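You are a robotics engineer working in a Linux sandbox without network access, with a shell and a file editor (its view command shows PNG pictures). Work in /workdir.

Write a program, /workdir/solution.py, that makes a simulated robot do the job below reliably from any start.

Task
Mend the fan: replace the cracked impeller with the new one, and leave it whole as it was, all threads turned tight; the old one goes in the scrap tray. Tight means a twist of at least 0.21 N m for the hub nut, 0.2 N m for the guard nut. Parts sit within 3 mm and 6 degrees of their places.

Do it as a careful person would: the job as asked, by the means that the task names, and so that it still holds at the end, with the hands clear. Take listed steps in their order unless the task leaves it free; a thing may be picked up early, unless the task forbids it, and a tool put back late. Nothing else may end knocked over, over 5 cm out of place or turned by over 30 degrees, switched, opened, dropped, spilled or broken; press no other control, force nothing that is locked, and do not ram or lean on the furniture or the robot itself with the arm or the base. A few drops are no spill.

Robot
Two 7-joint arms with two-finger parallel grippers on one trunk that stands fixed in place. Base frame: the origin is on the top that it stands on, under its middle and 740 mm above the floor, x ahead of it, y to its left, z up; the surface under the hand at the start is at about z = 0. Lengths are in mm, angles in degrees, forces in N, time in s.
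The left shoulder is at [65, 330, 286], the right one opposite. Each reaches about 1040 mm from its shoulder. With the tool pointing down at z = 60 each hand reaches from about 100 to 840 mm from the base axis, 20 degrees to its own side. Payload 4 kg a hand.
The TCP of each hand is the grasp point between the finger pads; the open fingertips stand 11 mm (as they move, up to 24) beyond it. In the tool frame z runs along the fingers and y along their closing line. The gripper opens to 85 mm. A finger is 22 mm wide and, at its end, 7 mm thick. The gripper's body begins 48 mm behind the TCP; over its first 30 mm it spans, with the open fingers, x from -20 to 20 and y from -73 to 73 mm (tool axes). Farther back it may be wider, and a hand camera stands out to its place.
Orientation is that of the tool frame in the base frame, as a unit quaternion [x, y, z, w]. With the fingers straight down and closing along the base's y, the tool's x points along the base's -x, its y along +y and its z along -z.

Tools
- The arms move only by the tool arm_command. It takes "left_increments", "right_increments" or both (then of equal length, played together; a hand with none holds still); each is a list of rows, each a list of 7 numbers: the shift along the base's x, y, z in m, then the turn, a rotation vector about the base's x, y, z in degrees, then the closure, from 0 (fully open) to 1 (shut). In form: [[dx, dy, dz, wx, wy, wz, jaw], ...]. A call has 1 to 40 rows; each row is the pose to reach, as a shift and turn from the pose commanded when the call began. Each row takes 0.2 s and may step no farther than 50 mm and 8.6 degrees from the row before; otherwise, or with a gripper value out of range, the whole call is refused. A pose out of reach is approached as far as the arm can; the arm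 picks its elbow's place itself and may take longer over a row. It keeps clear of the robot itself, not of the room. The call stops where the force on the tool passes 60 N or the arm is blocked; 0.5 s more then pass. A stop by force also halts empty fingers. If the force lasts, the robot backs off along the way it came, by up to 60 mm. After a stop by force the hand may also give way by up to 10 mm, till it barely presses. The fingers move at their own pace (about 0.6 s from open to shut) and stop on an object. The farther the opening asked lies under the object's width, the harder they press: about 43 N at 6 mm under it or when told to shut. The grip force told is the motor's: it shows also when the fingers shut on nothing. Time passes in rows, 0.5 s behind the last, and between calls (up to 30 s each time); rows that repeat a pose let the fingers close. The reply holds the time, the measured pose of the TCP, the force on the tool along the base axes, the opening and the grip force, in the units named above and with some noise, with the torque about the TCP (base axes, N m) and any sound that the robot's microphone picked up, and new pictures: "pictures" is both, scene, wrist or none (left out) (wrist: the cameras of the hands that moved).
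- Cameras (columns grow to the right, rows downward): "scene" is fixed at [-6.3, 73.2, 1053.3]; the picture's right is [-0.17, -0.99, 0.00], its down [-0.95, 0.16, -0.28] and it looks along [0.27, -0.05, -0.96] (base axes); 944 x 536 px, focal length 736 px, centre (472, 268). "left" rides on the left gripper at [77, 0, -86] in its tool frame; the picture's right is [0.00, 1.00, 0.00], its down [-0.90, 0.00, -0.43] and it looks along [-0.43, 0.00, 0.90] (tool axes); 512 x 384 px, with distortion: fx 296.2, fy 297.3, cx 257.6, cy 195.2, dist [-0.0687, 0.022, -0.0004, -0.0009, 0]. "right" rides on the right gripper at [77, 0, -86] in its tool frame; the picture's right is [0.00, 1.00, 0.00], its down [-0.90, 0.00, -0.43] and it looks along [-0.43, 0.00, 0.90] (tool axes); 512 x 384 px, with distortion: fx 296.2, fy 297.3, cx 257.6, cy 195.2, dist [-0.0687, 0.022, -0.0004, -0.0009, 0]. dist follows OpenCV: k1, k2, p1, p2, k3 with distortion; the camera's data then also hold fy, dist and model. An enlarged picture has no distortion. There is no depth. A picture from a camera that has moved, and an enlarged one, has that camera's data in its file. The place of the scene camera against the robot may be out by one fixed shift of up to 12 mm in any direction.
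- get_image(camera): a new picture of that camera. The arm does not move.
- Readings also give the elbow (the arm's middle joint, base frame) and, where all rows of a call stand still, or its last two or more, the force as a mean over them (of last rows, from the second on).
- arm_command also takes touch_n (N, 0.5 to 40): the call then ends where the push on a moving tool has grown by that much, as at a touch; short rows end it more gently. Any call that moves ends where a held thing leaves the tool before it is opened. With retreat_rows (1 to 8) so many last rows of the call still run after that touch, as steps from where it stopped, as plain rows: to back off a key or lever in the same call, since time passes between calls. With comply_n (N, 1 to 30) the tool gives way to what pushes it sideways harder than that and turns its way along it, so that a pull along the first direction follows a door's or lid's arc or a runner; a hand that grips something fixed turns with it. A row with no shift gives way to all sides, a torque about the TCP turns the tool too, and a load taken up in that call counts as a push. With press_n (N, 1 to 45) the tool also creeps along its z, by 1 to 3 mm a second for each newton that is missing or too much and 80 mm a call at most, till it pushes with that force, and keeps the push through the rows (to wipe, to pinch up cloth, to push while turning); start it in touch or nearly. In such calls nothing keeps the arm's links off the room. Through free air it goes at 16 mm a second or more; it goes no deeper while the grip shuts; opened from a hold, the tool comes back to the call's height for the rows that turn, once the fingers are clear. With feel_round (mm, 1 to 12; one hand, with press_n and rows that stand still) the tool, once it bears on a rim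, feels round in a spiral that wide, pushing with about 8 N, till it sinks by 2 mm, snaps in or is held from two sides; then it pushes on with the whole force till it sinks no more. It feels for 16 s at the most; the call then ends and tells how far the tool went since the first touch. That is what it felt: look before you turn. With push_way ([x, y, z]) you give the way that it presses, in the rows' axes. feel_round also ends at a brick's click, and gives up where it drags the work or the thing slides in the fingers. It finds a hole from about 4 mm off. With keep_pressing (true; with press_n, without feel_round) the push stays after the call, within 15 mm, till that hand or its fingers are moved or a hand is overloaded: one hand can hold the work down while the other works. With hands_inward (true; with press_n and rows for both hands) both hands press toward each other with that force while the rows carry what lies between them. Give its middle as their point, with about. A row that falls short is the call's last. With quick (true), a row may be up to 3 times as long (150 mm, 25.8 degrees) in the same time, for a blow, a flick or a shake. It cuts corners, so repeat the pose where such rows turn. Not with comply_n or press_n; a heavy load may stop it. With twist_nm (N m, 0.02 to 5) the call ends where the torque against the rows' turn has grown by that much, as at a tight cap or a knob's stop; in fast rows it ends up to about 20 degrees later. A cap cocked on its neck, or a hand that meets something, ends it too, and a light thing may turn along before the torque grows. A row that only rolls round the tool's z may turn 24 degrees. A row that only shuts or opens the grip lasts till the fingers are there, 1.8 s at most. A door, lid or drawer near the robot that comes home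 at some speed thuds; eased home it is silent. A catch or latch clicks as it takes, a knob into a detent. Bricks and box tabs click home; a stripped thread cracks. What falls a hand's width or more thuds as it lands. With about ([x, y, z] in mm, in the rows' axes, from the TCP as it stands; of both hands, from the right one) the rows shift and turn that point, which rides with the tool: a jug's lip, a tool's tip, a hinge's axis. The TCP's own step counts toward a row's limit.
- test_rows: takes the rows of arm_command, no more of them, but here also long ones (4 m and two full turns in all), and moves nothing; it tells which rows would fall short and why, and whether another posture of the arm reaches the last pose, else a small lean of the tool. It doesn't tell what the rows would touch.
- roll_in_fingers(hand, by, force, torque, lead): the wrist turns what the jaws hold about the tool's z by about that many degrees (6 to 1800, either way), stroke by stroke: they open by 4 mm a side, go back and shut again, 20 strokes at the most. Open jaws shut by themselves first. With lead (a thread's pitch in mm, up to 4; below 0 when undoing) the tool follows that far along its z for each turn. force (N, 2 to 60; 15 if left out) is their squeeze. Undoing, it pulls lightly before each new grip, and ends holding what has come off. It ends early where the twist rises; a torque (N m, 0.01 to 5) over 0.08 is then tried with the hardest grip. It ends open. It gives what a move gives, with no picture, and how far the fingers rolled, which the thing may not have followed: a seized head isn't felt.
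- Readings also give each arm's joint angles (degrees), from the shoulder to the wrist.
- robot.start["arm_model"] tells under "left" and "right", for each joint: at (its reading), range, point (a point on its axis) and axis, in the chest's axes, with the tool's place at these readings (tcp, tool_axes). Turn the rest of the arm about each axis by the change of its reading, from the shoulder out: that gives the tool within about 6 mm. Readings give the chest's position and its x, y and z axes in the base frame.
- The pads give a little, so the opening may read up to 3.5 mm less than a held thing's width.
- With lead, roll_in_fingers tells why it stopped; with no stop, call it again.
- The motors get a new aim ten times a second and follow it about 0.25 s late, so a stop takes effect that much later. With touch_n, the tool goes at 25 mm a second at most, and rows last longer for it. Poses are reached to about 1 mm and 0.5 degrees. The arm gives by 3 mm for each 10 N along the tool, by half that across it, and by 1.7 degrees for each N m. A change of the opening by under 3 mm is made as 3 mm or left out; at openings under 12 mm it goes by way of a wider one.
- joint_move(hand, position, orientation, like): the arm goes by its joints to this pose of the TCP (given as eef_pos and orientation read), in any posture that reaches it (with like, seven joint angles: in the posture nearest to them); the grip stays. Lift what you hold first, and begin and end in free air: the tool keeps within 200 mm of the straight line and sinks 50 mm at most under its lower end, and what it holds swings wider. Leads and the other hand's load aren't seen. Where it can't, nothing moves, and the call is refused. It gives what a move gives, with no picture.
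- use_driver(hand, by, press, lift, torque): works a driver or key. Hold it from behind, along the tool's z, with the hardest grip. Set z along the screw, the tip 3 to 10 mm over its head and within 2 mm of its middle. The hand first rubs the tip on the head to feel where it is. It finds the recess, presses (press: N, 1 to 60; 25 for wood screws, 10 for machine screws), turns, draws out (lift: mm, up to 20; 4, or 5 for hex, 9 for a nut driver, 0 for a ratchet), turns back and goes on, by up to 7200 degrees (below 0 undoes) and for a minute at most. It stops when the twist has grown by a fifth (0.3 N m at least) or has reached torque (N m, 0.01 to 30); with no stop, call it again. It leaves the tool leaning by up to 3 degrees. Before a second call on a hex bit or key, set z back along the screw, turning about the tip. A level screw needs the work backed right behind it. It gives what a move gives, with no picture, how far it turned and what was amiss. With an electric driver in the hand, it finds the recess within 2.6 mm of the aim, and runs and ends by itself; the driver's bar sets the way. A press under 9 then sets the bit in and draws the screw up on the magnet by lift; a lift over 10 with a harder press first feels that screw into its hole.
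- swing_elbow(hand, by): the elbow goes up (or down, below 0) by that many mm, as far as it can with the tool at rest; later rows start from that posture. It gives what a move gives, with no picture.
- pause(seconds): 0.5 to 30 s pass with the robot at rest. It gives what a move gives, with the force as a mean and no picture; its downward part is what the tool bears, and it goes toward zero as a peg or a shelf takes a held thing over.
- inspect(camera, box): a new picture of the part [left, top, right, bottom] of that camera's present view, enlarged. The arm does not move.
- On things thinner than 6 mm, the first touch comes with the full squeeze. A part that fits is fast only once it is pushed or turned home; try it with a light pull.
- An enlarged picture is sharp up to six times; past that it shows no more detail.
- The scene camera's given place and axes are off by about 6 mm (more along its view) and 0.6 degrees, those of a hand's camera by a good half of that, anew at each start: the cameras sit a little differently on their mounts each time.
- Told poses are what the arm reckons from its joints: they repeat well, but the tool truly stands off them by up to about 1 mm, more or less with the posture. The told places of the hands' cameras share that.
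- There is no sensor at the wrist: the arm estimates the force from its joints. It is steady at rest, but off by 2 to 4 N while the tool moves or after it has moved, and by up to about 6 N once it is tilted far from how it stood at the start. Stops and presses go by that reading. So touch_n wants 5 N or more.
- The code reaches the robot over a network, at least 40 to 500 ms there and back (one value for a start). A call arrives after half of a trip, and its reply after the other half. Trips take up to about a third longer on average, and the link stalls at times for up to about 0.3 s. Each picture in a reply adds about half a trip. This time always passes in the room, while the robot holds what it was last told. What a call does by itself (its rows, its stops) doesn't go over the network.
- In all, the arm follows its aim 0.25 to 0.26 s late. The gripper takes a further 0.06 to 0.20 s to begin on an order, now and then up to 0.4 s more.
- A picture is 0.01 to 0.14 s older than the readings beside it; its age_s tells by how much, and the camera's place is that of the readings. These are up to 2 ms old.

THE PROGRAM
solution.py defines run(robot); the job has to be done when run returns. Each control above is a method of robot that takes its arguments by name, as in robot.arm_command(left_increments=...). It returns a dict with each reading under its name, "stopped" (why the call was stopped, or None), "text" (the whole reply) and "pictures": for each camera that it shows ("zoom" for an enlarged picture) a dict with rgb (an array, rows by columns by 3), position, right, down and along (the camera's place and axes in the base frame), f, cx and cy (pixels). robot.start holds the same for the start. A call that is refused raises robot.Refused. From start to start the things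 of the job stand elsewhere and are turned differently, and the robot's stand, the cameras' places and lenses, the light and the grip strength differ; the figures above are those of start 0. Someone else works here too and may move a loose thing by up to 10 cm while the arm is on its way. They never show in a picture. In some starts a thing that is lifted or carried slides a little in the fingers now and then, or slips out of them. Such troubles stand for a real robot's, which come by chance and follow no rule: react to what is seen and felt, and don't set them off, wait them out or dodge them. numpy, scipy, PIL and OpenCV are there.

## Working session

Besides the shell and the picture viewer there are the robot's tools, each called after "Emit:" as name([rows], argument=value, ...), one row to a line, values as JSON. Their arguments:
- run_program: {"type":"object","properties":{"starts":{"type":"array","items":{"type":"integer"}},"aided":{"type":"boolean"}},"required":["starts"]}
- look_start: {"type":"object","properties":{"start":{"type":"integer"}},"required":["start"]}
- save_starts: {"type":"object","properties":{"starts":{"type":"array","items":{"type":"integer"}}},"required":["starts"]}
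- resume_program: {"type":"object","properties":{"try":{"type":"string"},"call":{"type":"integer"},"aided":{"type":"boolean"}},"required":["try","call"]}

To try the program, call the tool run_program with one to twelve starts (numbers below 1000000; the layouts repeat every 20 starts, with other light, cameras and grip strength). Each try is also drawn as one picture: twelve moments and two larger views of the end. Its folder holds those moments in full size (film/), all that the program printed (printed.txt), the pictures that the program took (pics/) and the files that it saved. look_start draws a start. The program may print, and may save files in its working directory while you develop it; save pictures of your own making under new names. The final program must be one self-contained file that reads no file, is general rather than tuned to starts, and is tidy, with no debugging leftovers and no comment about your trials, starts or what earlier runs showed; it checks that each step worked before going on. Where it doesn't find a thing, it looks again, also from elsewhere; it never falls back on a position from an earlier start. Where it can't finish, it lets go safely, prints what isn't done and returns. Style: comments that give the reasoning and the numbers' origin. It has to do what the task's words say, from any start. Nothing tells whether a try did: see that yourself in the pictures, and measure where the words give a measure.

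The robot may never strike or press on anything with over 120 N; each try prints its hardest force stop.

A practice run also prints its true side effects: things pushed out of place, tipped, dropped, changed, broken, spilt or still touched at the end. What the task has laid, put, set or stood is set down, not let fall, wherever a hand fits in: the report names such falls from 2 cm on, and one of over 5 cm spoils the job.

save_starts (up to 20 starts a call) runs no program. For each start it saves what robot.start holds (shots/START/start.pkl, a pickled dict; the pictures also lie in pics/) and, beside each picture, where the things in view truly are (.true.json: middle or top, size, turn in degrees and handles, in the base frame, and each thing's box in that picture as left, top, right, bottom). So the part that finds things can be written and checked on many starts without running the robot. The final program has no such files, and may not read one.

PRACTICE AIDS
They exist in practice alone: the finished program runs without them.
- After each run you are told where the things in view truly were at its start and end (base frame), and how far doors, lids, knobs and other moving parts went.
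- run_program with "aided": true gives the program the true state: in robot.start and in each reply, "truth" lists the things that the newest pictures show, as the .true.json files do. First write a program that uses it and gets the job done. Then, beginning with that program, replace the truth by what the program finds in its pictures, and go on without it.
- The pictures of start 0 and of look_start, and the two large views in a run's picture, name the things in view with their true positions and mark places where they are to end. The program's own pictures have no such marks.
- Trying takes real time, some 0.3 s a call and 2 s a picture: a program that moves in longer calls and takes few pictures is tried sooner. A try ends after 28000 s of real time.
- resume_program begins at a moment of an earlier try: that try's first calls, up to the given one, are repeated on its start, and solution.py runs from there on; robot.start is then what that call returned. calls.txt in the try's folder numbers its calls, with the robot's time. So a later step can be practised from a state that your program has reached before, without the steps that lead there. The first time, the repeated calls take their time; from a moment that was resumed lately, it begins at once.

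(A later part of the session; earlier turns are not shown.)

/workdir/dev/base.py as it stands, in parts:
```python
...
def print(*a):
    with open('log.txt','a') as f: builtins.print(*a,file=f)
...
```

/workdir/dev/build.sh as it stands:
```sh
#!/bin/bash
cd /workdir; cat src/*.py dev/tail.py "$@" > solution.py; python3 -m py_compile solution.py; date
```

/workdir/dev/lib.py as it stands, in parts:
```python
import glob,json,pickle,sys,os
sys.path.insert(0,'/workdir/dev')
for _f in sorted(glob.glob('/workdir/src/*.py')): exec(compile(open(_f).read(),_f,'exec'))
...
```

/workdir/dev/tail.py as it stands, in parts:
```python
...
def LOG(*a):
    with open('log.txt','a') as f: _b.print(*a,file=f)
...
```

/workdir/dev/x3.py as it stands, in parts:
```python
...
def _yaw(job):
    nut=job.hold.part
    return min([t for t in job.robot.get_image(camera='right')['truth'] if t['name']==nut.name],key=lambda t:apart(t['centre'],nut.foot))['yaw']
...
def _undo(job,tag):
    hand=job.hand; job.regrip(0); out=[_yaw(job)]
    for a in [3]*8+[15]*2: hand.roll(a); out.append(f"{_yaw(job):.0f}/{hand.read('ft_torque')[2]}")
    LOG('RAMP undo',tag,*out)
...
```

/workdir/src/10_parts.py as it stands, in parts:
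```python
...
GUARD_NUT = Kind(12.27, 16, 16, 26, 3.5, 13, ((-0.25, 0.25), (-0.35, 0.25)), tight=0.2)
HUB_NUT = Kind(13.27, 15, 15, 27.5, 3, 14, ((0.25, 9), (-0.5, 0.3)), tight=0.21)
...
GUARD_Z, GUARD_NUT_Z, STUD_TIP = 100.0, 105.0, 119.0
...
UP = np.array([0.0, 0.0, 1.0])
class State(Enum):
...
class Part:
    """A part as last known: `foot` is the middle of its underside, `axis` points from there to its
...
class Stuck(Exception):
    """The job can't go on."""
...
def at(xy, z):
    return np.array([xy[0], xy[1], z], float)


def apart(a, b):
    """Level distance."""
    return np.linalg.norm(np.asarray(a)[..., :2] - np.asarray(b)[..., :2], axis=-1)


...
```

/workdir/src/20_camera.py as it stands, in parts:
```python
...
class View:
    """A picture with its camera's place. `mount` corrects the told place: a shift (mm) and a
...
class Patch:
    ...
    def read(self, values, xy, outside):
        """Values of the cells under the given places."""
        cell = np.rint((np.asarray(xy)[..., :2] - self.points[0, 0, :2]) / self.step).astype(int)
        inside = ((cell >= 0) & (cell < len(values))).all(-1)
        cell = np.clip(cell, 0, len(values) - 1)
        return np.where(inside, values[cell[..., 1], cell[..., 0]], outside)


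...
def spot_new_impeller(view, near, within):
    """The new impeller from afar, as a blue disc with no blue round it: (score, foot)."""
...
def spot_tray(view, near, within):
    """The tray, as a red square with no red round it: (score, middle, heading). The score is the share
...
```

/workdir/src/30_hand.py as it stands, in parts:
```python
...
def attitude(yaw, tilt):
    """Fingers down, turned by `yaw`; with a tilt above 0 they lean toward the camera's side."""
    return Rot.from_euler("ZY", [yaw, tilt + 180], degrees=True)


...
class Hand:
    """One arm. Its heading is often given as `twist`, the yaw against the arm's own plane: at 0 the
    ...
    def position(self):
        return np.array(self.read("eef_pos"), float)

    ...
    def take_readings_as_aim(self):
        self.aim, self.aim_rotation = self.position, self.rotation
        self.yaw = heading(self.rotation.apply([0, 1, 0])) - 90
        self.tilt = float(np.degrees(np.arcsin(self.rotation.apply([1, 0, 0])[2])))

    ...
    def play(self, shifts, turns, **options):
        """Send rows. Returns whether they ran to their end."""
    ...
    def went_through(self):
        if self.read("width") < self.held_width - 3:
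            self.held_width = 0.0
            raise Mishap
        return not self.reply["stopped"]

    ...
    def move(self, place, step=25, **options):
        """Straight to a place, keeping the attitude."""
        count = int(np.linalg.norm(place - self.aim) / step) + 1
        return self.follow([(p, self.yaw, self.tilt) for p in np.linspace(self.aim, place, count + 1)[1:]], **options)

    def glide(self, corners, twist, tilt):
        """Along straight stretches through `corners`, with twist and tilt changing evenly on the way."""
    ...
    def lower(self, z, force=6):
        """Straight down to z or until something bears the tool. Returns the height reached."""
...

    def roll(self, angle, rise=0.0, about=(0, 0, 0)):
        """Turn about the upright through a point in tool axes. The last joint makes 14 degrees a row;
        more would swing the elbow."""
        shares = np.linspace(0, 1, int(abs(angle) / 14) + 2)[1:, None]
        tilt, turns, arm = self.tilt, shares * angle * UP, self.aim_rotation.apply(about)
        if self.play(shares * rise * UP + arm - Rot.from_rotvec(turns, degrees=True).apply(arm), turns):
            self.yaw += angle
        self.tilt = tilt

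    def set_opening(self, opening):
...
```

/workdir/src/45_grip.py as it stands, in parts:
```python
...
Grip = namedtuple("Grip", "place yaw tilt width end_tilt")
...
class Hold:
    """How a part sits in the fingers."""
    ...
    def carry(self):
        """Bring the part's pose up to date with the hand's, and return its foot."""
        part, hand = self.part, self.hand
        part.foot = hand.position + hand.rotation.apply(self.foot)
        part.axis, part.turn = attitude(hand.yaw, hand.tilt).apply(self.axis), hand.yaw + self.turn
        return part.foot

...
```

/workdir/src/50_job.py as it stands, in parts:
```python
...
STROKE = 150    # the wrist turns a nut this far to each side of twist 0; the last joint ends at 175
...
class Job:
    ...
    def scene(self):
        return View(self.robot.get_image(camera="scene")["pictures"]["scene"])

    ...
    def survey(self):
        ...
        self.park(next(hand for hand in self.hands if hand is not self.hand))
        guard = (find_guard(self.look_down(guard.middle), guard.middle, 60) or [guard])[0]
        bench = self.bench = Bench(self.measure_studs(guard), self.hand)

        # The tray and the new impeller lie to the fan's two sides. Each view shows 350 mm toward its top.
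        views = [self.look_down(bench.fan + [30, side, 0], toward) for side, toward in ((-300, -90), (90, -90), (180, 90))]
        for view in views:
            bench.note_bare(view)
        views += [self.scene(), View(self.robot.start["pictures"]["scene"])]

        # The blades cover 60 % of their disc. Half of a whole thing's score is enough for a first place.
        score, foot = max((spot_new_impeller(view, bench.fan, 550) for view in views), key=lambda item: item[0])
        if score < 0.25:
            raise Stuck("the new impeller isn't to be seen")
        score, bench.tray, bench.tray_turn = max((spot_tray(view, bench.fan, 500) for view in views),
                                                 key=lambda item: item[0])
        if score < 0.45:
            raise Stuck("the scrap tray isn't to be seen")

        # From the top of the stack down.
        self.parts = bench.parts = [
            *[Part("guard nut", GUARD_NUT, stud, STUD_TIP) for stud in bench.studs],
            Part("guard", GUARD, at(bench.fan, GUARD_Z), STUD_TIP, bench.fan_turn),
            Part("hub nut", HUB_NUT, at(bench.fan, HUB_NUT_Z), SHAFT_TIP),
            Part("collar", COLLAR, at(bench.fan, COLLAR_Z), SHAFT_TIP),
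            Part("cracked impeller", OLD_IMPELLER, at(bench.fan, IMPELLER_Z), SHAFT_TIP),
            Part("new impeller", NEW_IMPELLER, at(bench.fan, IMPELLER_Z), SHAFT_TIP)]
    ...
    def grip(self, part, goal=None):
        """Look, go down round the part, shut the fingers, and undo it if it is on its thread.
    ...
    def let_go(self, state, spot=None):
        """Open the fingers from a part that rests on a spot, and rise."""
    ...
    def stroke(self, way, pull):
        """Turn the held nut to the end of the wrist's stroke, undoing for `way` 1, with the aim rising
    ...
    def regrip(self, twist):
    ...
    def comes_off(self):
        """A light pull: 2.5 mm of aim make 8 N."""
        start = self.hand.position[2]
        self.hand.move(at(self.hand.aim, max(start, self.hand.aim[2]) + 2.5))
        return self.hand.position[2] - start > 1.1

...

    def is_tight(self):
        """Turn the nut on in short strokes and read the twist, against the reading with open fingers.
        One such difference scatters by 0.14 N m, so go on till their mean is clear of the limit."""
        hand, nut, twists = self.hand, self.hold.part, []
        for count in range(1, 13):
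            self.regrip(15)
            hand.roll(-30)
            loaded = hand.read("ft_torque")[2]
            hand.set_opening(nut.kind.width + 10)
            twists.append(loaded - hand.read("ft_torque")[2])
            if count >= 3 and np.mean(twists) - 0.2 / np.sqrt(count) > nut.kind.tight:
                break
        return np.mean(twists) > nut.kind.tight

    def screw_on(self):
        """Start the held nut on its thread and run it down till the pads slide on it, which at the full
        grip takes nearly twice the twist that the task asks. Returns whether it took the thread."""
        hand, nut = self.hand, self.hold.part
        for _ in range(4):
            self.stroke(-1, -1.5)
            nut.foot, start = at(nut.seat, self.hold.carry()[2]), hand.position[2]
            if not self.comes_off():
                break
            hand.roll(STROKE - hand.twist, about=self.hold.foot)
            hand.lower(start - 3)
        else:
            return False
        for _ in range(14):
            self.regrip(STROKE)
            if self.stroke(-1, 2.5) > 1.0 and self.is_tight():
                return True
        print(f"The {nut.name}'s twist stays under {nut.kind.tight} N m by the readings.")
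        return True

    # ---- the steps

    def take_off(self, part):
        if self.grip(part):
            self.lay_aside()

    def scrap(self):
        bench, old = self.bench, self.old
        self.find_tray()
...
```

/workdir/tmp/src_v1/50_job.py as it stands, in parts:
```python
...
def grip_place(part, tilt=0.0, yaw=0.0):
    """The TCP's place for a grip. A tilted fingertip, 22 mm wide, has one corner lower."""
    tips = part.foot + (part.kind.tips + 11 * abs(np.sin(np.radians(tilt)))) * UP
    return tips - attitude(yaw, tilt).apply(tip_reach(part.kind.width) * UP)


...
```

```bash
cd /workdir; python3 - <<'E'
import sys,re; sys.path.insert(0,'/workdir/dev'); from sub import sub
s=open('/workdir/src/50_job.py').read()
a=s.index('    def is_tight(self):'); b=s.index('    # ---- the steps')
s=s[:a]+'''    def is_tight(self):
        """Turn the nut on in short strokes that end where the twist passes the task's. The reading
        scatters by 0.1 N m, so that is added, and it has to happen three times. Each stroke meets the
        knurls at another angle, as they add to the twist or take from it."""
        hand, stops = self.hand, 0
        for twist in range(0, 40, 5):
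            self.regrip(twist)
            stops += not hand.roll(-40, twist_nm=self.hold.part.kind.tight + 0.1)
            if stops == 3:
                return True
        return False

    def screw_on(self):
        """Start the held nut on its thread and run it down till the pads slide on it, which at the full
        grip takes about twice the twist that the task asks. Returns whether it took the thread."""
        hand, nut = self.hand, self.hold.part
        for _ in range(4):
            self.stroke(-1, -1.5)
            nut.foot, start = at(nut.seat, self.hold.carry()[2]), hand.position[2]
            if not self.comes_off():
                break
            hand.roll(STROKE - hand.twist, about=self.hold.foot)
            hand.lower(start - 3)
        else:
            return False
        for _ in range(14):
            self.regrip(STROKE)
            down = nut.foot[2] <= nut.seat[2]
            if (self.stroke(-1, 2.5) > 1.0 or down) and self.is_tight():
                return True
        print(f"The {nut.name} isn't tight: its twist stays under {nut.kind.tight} N m.")
        return True

'''+s[b:]
open('/workdir/src/50_job.py','w').write(s)
sub('30','''    def roll(self, angle, rise=0.0, about=(0, 0, 0)):
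        """Turn about the upright through a point in tool axes. The last joint makes 14 degrees a row;
        more would swing the elbow."""''','''    def roll(self, angle, rise=0.0, about=(0, 0, 0), **options):
        """Turn about the upright through a point in tool axes. The last joint makes 14 degrees a row;
        more would swing the elbow."""''')
sub('30','''        if self.play(shares * rise * UP + arm - Rot.from_rotvec(turns, degrees=True).apply(arm), turns):
            self.yaw += angle
        self.tilt = tilt
''','''        done = self.play(shares * rise * UP + arm - Rot.from_rotvec(turns, degrees=True).apply(arm), turns, **options)
        self.yaw, self.tilt = self.yaw + angle * done, tilt
        return done
''')
sub('50','''        views += [self.scene(), View(self.robot.start["pictures"]["scene"])]

        # The blades cover 60 % of their disc. Half of a whole thing's score is enough for a first place.
        score, foot = max((spot_new_impeller(view, bench.fan, 550) for view in views), key=lambda item: item[0])
        if score < 0.25:
            raise Stuck("the new impeller isn't to be seen")
        score, bench.tray, bench.tray_turn = max((spot_tray(view, bench.fan, 500) for view in views),
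                                                 key=lambda item: item[0])
        if score < 0.45:
            raise Stuck("the scrap tray isn't to be seen")
''','''        scenes = [self.scene(), View(self.robot.start["pictures"]["scene"])]

        def first_place(name, spot, full):
            """The hand's camera is the more exact one; failing that, half of the thing is enough."""
            for some, share in ((views, 0.8), (views + scenes, 0.45)):
                score, *place = max((spot(view, bench.fan, 550) for view in some), key=lambda item: item[0])
                if score > share * full:
                    return place
            raise Stuck(f"the {name} isn't to be seen")

        foot, = first_place("new impeller", spot_new_impeller, 0.6)     # the blades cover 60 % of their disc
        bench.tray, bench.tray_turn = first_place("scrap tray", spot_tray, 1.0)
''')
E
grep -h "TRUE guard nut" runs/011_start{2,8,13}/log.txt | grep "113.0) " | grep -v "\-90.0"; grep -h "== spot_tray" runs/013_start{0,9}/log.txt | cut -c1-140
cat > dev/x4.py <<'E'

def _mend(job):
    hand=job.hand=job.hands[0]; hand.reply=job.robot.get_image(camera='right'); hand.take_readings_as_aim(); hand.opening=40
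    for y in (179.9,-20.1):
        nut=Part('guard nut',GUARD_NUT,np.array([324.6,y,105.]),STUD_TIP)
        hand.glide([at(nut.foot,200)],0,0); place,_=grip_place(nut,attitude(0,0)); hand.move(place+20*UP); hand.lower(place[2])
        job.hold=Hold(nut,hand,Grip(place,hand.yaw,0,26,0))
        LOG('RAMP check',_yaw(job),job.is_tight(),_yaw(job)); job.regrip(150); job.stroke(-1,0); LOG('RAMP long',_yaw(job)); _undo(job,'mine'); _undo(job,'again')
        LOG('RAMP check',_yaw(job),job.is_tight(),_yaw(job))
        job.let_go(State.FITTED)
Job.mend=_mend
_run2=run
def run(robot):
    s=_pk.load(open('/workdir/shots/0/start.pkl','rb')) if 0 else robot.start
    LOG(list(s))
    class Q:
        Refused=robot.Refused
        def __getattr__(q,n): return getattr(robot,n)
    q=Q(); q.start=dict(robot.start,pictures={c:robot.get_image(camera=c)['pictures'][c] for c in('left','right')})
    q.start.setdefault('arm_model',{k:{'point':[[65,y,0],[65,y,0]],'axis':[[0,0,-y]]} for k,y in(('left',330),('right',-330))})
    _run2(q)
E
dev/build.sh dev/x3.py dev/x4.py
```

```text
   TRUE guard nut (325.0, -120.0, 113.0) -158.0 0
   TRUE guard nut (325.0, 80.0, 113.0) -134.0 0
   TRUE guard nut (325.0, -170.0, 113.0) 177.0 0
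   TRUE guard nut (325.0, 30.0, 113.0) -129.0 0
   TRUE guard nut (275.0, -670.0, 113.0) 147.0 0
   TRUE guard nut (275.0, -470.0, 113.0) -162.0 0
  == spot_tray [v26, [324.61  79.87   0.  ], 500] -> [0.05, [ 726.61 -136.13    4.  ], 45]
  == spot_tray [v28, [324.61  79.87   0.  ], 500] -> [0.51, [276.61 307.87   4.  ], 72]
  == spot_tray [v30, [324.61  79.87   0.  ], 500] -> [0.92, [273.61 340.87   4.  ], 81]
  == spot_tray [v31, [324.61  79.87   0.  ], 500] -> [0.93, [264.61 334.87   4.  ], 78]
  == spot_tray [vNone, [324.61  79.87   0.  ], 500] -> [0.93, [264.61 334.87   4.  ], 78]
  == spot_tray [v420, [264.61 334.87   4.  ], 200] -> [0.92, [273.61 343.87   4.  ], 78]
  == spot_tray [v445, [273.61 343.87   4.  ], 200] -> [0.58, [273.61 343.87   4.  ], 78]
  == spot_tray [v26, [ 325.06 -319.99    0.  ], 500] -> [0.05, [ 718.06 -619.99    4.  ], 45]
  == spot_tray [v28, [ 325.06 -319.99    0.  ], 500] -> [0.92, [442.06 -46.99   4.  ], 87]
  == spot_tray [v30, [ 325.06 -319.99    0.  ], 500] -> [0.93, [442.06 -46.99   4.  ], 87]
  == spot_tray [v31, [ 325.06 -319.99    0.  ], 500] -> [0.80, [424.06 -46.99   4.  ], 84]
  == spot_tray [vNone, [ 325.06 -319.99    0.  ], 500] -> [0.75, [424.06 -52.99   4.  ], 84]
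  == spot_tray [v400, [442.06 -46.99   4.  ], 200] -> [0.93, [442.06 -43.99   4.  ], 87]
  == spot_tray [v424, [442.06 -43.99   4.  ], 200] -> [0.59, [442.06 -43.99   4.  ], 87]
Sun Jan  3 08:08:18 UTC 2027
```

Emit:
resume_program(try="013_start0", call=1737, aided=true)

```text
start 0: the program crashed; ended at 2255 s after 3 calls; force stops 0; side effects: none; picture: runs/015_start0/film.png
truly, at the start (base frame, mm): new impeller middle [210.0, -241.0, 14.0], turned 176.0 degrees; clamp collar middle [325.0, 80.0, 67.0], turned -90.0 degrees; fan guard middle [325.0, 80.0, 111.0], turned -90.0 degrees; hub nut middle [325.0, 80.0, 79.0], turned -90.0 degrees; guard nut middle [325.0, 180.0, 113.0], turned -90.0 degrees; guard nut middle [325.0, -20.0, 113.0], turned -90.0 degrees; cracked impeller middle [325.0, 78.0, 48.0], turned -90.0 degrees; fan scrap top [275.0, 341.0, 4.0], turned -101.0 degrees; freezer fan leaflet middle [583.0, 31.0, 133.0], turned -90.0 degrees; scrap tray middle [275.0, 341.0, 14.0], turned -101.0 degrees; round punch middle [414.0, 533.0, 21.0], turned -90.0 degrees; round mould middle [330.0, 518.0, 10.0], turned -78.0 degrees; square punch middle [476.0, 533.0, 21.0], turned -90.0 degrees; square mould middle [249.0, 518.0, 10.0], turned -78.0 degrees
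truly, at the end (base frame, mm): new impeller middle [322.0, 79.0, 48.0], turned -162.0 degrees; clamp collar middle [345.0, -301.0, 5.0], turned -141.0 degrees; fan guard middle [485.0, -349.0, 11.0], turned -86.0 degrees; hub nut middle [246.0, -98.0, 8.0], turned 176.0 degrees; guard nut middle [325.0, 180.0, 116.0], turned 87.0 degrees; guard nut middle [325.0, -140.0, 8.0], turned -159.0 degrees; cracked impeller middle [275.0, 343.0, 18.0], turned -75.0 degrees; fan scrap top [275.0, 341.0, 4.0], turned -101.0 degrees; freezer fan leaflet middle [583.0, 31.0, 133.0], turned -90.0 degrees; round mould middle [249.0, 595.0, 10.0], turned -99.0 degrees; square mould middle [249.0, 673.0, 10.0], turned -84.0 degrees
Traceback (most recent call last):
  File "solution.py", line 1660, in run
    _run2(q)
    ~~~~~^^^
  File "solution.py", line 1602, in run
    try: _run(_R(robot))
         ~~~~^^^^^^^^^^^
  File "solution.py", line 1531, in run
    job.mend()
    ~~~~~~~~^^
  File "solution.py", line 1642, in _mend
    hand=job.hand=job.hands[0]; hand.reply=job.robot.get_image(camera='right'); hand.take_readings_as_aim(); hand.opening=40
                                                                                ~~~~~~~~~~~~~~~~~~~~~~~~~^^
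  File "solution.py", line 590, in take_readings_as_aim
    self.aim, self.aim_rotation = self.position, self.rotation
                                  ^^^^^^^^^^^^^
  File "solution.py", line 583, in position
    return np.array(self.read("eef_pos"), float)
                    ~~~~~~~~~^^^^^^^^^^^
  File "solution.py", line 579, in read
    return self.reply[f"{self.side}_{name}"]
           ~~~~~~~~~~^^^^^^^^^^^^^^^^^^^^^^^
KeyError: 'right_eef_pos'
```

```bash
cd /workdir; for f in runs/015*/log.txt; do echo $f; head -1 $f; grep -E "RAMP|REFUSED|Error|leant" $f; done
```

```text
runs/015_start0/log.txt
['stopped', 'text', 'clock', 'left_eef_pos', 'left_orientation', 'left_ft_force', 'left_ft_torque', 'left_width', 'left_finger_force', 'left_joint angles', 'left_elbow', 'right_eef_pos', 'right_orientation', 'right_ft_force', 'right_ft_torque', 'right_width', 'right_finger_force', 'right_joint angles', 'right_elbow', "right joints allow a turn about the tool's z of", 'chest position', 'chest axes', 'hardest press of base, trunk or arm so far', 'stops so far', 'truth', 'pictures', 'arm_model']
KeyError: 'right_eef_pos'
```

```bash
cd /workdir; cat dev/x1.py; grep -h "leaves\|left the\|STOP" runs/013_start2/log.txt | sed 's/.*STOP//' | sed -E 's/row [0-9]+//' | sort | uniq -c
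```

```text
def truth(job,name):
    r=job.robot.get_image(camera='right'); r2=job.robot.get_image(camera='scene')
    return [t for t in r['truth']+r2['truth'] if t['name']==name]
def drop(job,part,name,dist,rng,toward):
    hand=job.hand
    hang=hand.position[2]-job.held_foot()[2]
    hand.move(at(hand.aim,(127 if part.kind.span>20 or 'guard' in name else 108)+hang))
    d=direction(toward); n=max(int(dist/25),1)
    rows=[[*(d*dist*(i+1)/n/1000),0,0,0,1.0 if i<n-1 else 0.3] for i in range(n+1)]
    hand.reply=job.robot.arm_command(right_increments=[[float(v) for v in r] for r in rows]); hand.take_readings_as_aim()
    job.held=None; hand.set_opening(85); xy=hand.aim.copy()
    job.look_down(xy); hand.look_closely(at(xy,0),163)
    ts=truth(job,name)
    if not ts: LOG('DROP',name,dist,'not seen'); return
    ts=[t for t in ts if not any(p is not part and p.name==part.name and np.linalg.norm(p.foot+8*UP-t['centre'])<9 for p in job.bench.parts)] or ts
    t=min(ts,key=lambda t:apart(t['centre'],xy)); c=np.array(t['centre'],float)
    LOG('DROP',name,round(dist),'rel',c-job.bench.fan,'tilt',t['tilt'],'FULL',t)
    for sh in ((0,0),(-170,0),(0,170),(170,0),(0,-170)):
        job.look_down(at(c[:2]+sh,0)); hand.look_closely(c,55 if part.kind.span<20 else 130)
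    part.foot=c-8*UP
def run(robot):
    r=_R(robot); job=Job(r); key=round(robot.start['left_eef_pos'][0]); rng=np.random.default_rng(key)
    try:
        job.survey(); hand=job.hand; fan=job.bench.fan
        if key==421:
            for p in (*job.nuts,job.guard): job.take_off(p)
            nut=job.hub_nut; job.grip(nut); T=lambda:hand.look()
            hand.roll(60,.2); T()
            for i in range(3): hand.roll(-10); T()
            for i in range(14): hand.roll(-4); T()
            hand.roll(-80); T()
            job.regrip(-150); job.unscrew(); T(); hand.move(hand.aim+20*UP)
            seat=at(fan,HUB_NUT_Z); nut.foot=at(seat,job.slip_on(seat,SHAFT_TIP,0)); T(); Hand.torque=lambda s:0; job.screw_on(seat); T()
            nut.foot=seat.copy(); job.grip(nut); hand.roll(60,.2); T()
            for i in range(2): hand.roll(-10); T()
            for i in range(14): hand.roll(-4); T()
            hand.roll(-80); T(); job.let_go(72)
            return
        for nut in job.nuts:
            job.grip(nut); job.unscrew(); hand.roll(-150)
            drop(job,nut,'guard nut',rng.uniform(5,90),rng,heading(nut.foot-fan)+rng.uniform(-70,70))
        if key%3==0:
            job.grip(job.guard); drop(job,job.guard,'fan guard',rng.uniform(30,200),rng,-75); return
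        job.take_off(job.guard)
        job.grip(job.hub_nut); job.unscrew(); hand.roll(-150); drop(job,job.hub_nut,'hub nut',rng.uniform(15,90),rng,rng.uniform(120,240))
        job.grip(job.collar); drop(job,job.collar,'clamp collar',rng.uniform(15,130),rng,rng.uniform(120,240))
        job.grip(job.old); drop(job,job.old,'cracked impeller',rng.uniform(20,180),rng,heading(job.bench.tray-fan))
        job.look_down(fan); hand.look_closely(fan,110)
    except Exception: LOG(_tb.format_exc())
     17  stopped in  (right hand): the force on the tool changed by as much as was asked; the commanded pose now lies on the row's line, as far along as the tool got 
      1  stopped in  (right hand): the held thing left the tool; the commanded pose is now the measured one 
```

```bash
cd /workdir; cat > dev/x5.py <<'E'

# audit: how far does each nut still turn on, and how soon does it come loose
def _yaw(job):
    nut=job.hold.part
    return min([t for t in job.robot.get_image(camera='right')['truth'] if t['name']==nut.name],key=lambda t:apart(t['centre'],nut.foot))['yaw']
def _audit(job):
    hand=job.hand; job.regrip(100); a=_yaw(job); job.stroke(-1,0); b=_yaw(job); job.regrip(0); out=[]
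    for d in [3]*4: hand.roll(d); out.append(f"{_yaw(job):.0f}")
    job.stroke(-1,0)
    LOG('AUDIT',job.hold.part.name,a,b,'undo',*out,'back',_yaw(job),'grip',hand.read('finger_force'))
_mend,_so=Job.mend,Job.screw_on
def so(s):
    r=_so(s)
    if r and s.hold.part.kind is HUB_NUT: _audit(s)
    return r
def mend(job):
    _mend(job); job.unscrew=lambda:None
    for nut in job.parts[:2]:
        job.grip(nut); _audit(job); job.let_go(State.FITTED)
Job.mend,Job.screw_on=mend,so
E
cat > dev/x6.py <<'E'

# practice only: let the held part fall now and then, to exercise the recovery
_play=Hand.play; _inj={'n':0,'rng':None}
def play(s,shifts,turns,**o):
    if _inj['rng'] is None: _inj['rng']=np.random.default_rng(int(s.robot.start['pictures']['scene']['rgb'].sum()))
    rng=_inj['rng']; names=[f.name for f in _tb.extract_stack()]
    if s.held_width and 'travel' in names and 'glide' in names and len(shifts)>3 and _inj['n']<3 and rng.random()<0.27:
        _inj['n']+=1; k=int(rng.integers(2,len(shifts)+1)); jaw=1-(s.held_width+10)/85
        rows=[[float(v) for v in(*(a/1000),*b,1.0 if i<k-2 else jaw)] for i,(a,b) in enumerate(zip(shifts[:k],turns[:k]))]
        LOG('DROP',k,len(shifts)); s.robot.arm_command(right_increments=rows)
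        s.reply=s.robot.arm_command(right_increments=[[0,0,0,0,0,0,1.0]]); s.take_readings_as_aim()
        s.went_through(); raise Mishap
    return _play(s,shifts,turns,**o)
Hand.play=play
E
cat > dev/sum.sh <<'E'
#!/bin/bash
# sum.sh RUNPREFIX : the steps of each try
for f in /workdir/runs/$1*/log.txt; do echo "== $f"; grep -E "^>> (take_off|put_on|scrap|search)|!! (take_off|put_on|scrap|search)|== is_tight|== (slip_on|screw_on|grip).*False|REFUSED|^DROP|leant|Error|AUDIT" $f | sed -E 's/\[, /[/; s/  == is_tight \[\] -> //; s/^#([0-9]+).*EXTRA \[.([^'"'"']*).*/#\1 \2/; s/>> (take_off|put_on) \[([a-z ]+)<(FITTED|LAID).*/\1:\2/; s/take_off:/-/; s/put_on:/+/; s/  == (slip_on|screw_on|grip).*/\1=NO/; s/  !! [a-z_]+ /!/; s/([0-9]{2})\.[0-9]?/\1/g; s/ +/ /g' | cut -c1-90 | tr '\n' '|'; echo; done
E
chmod +x dev/sum.sh; dev/build.sh dev/x5.py dev/x6.py
```

```text
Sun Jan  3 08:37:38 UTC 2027
```

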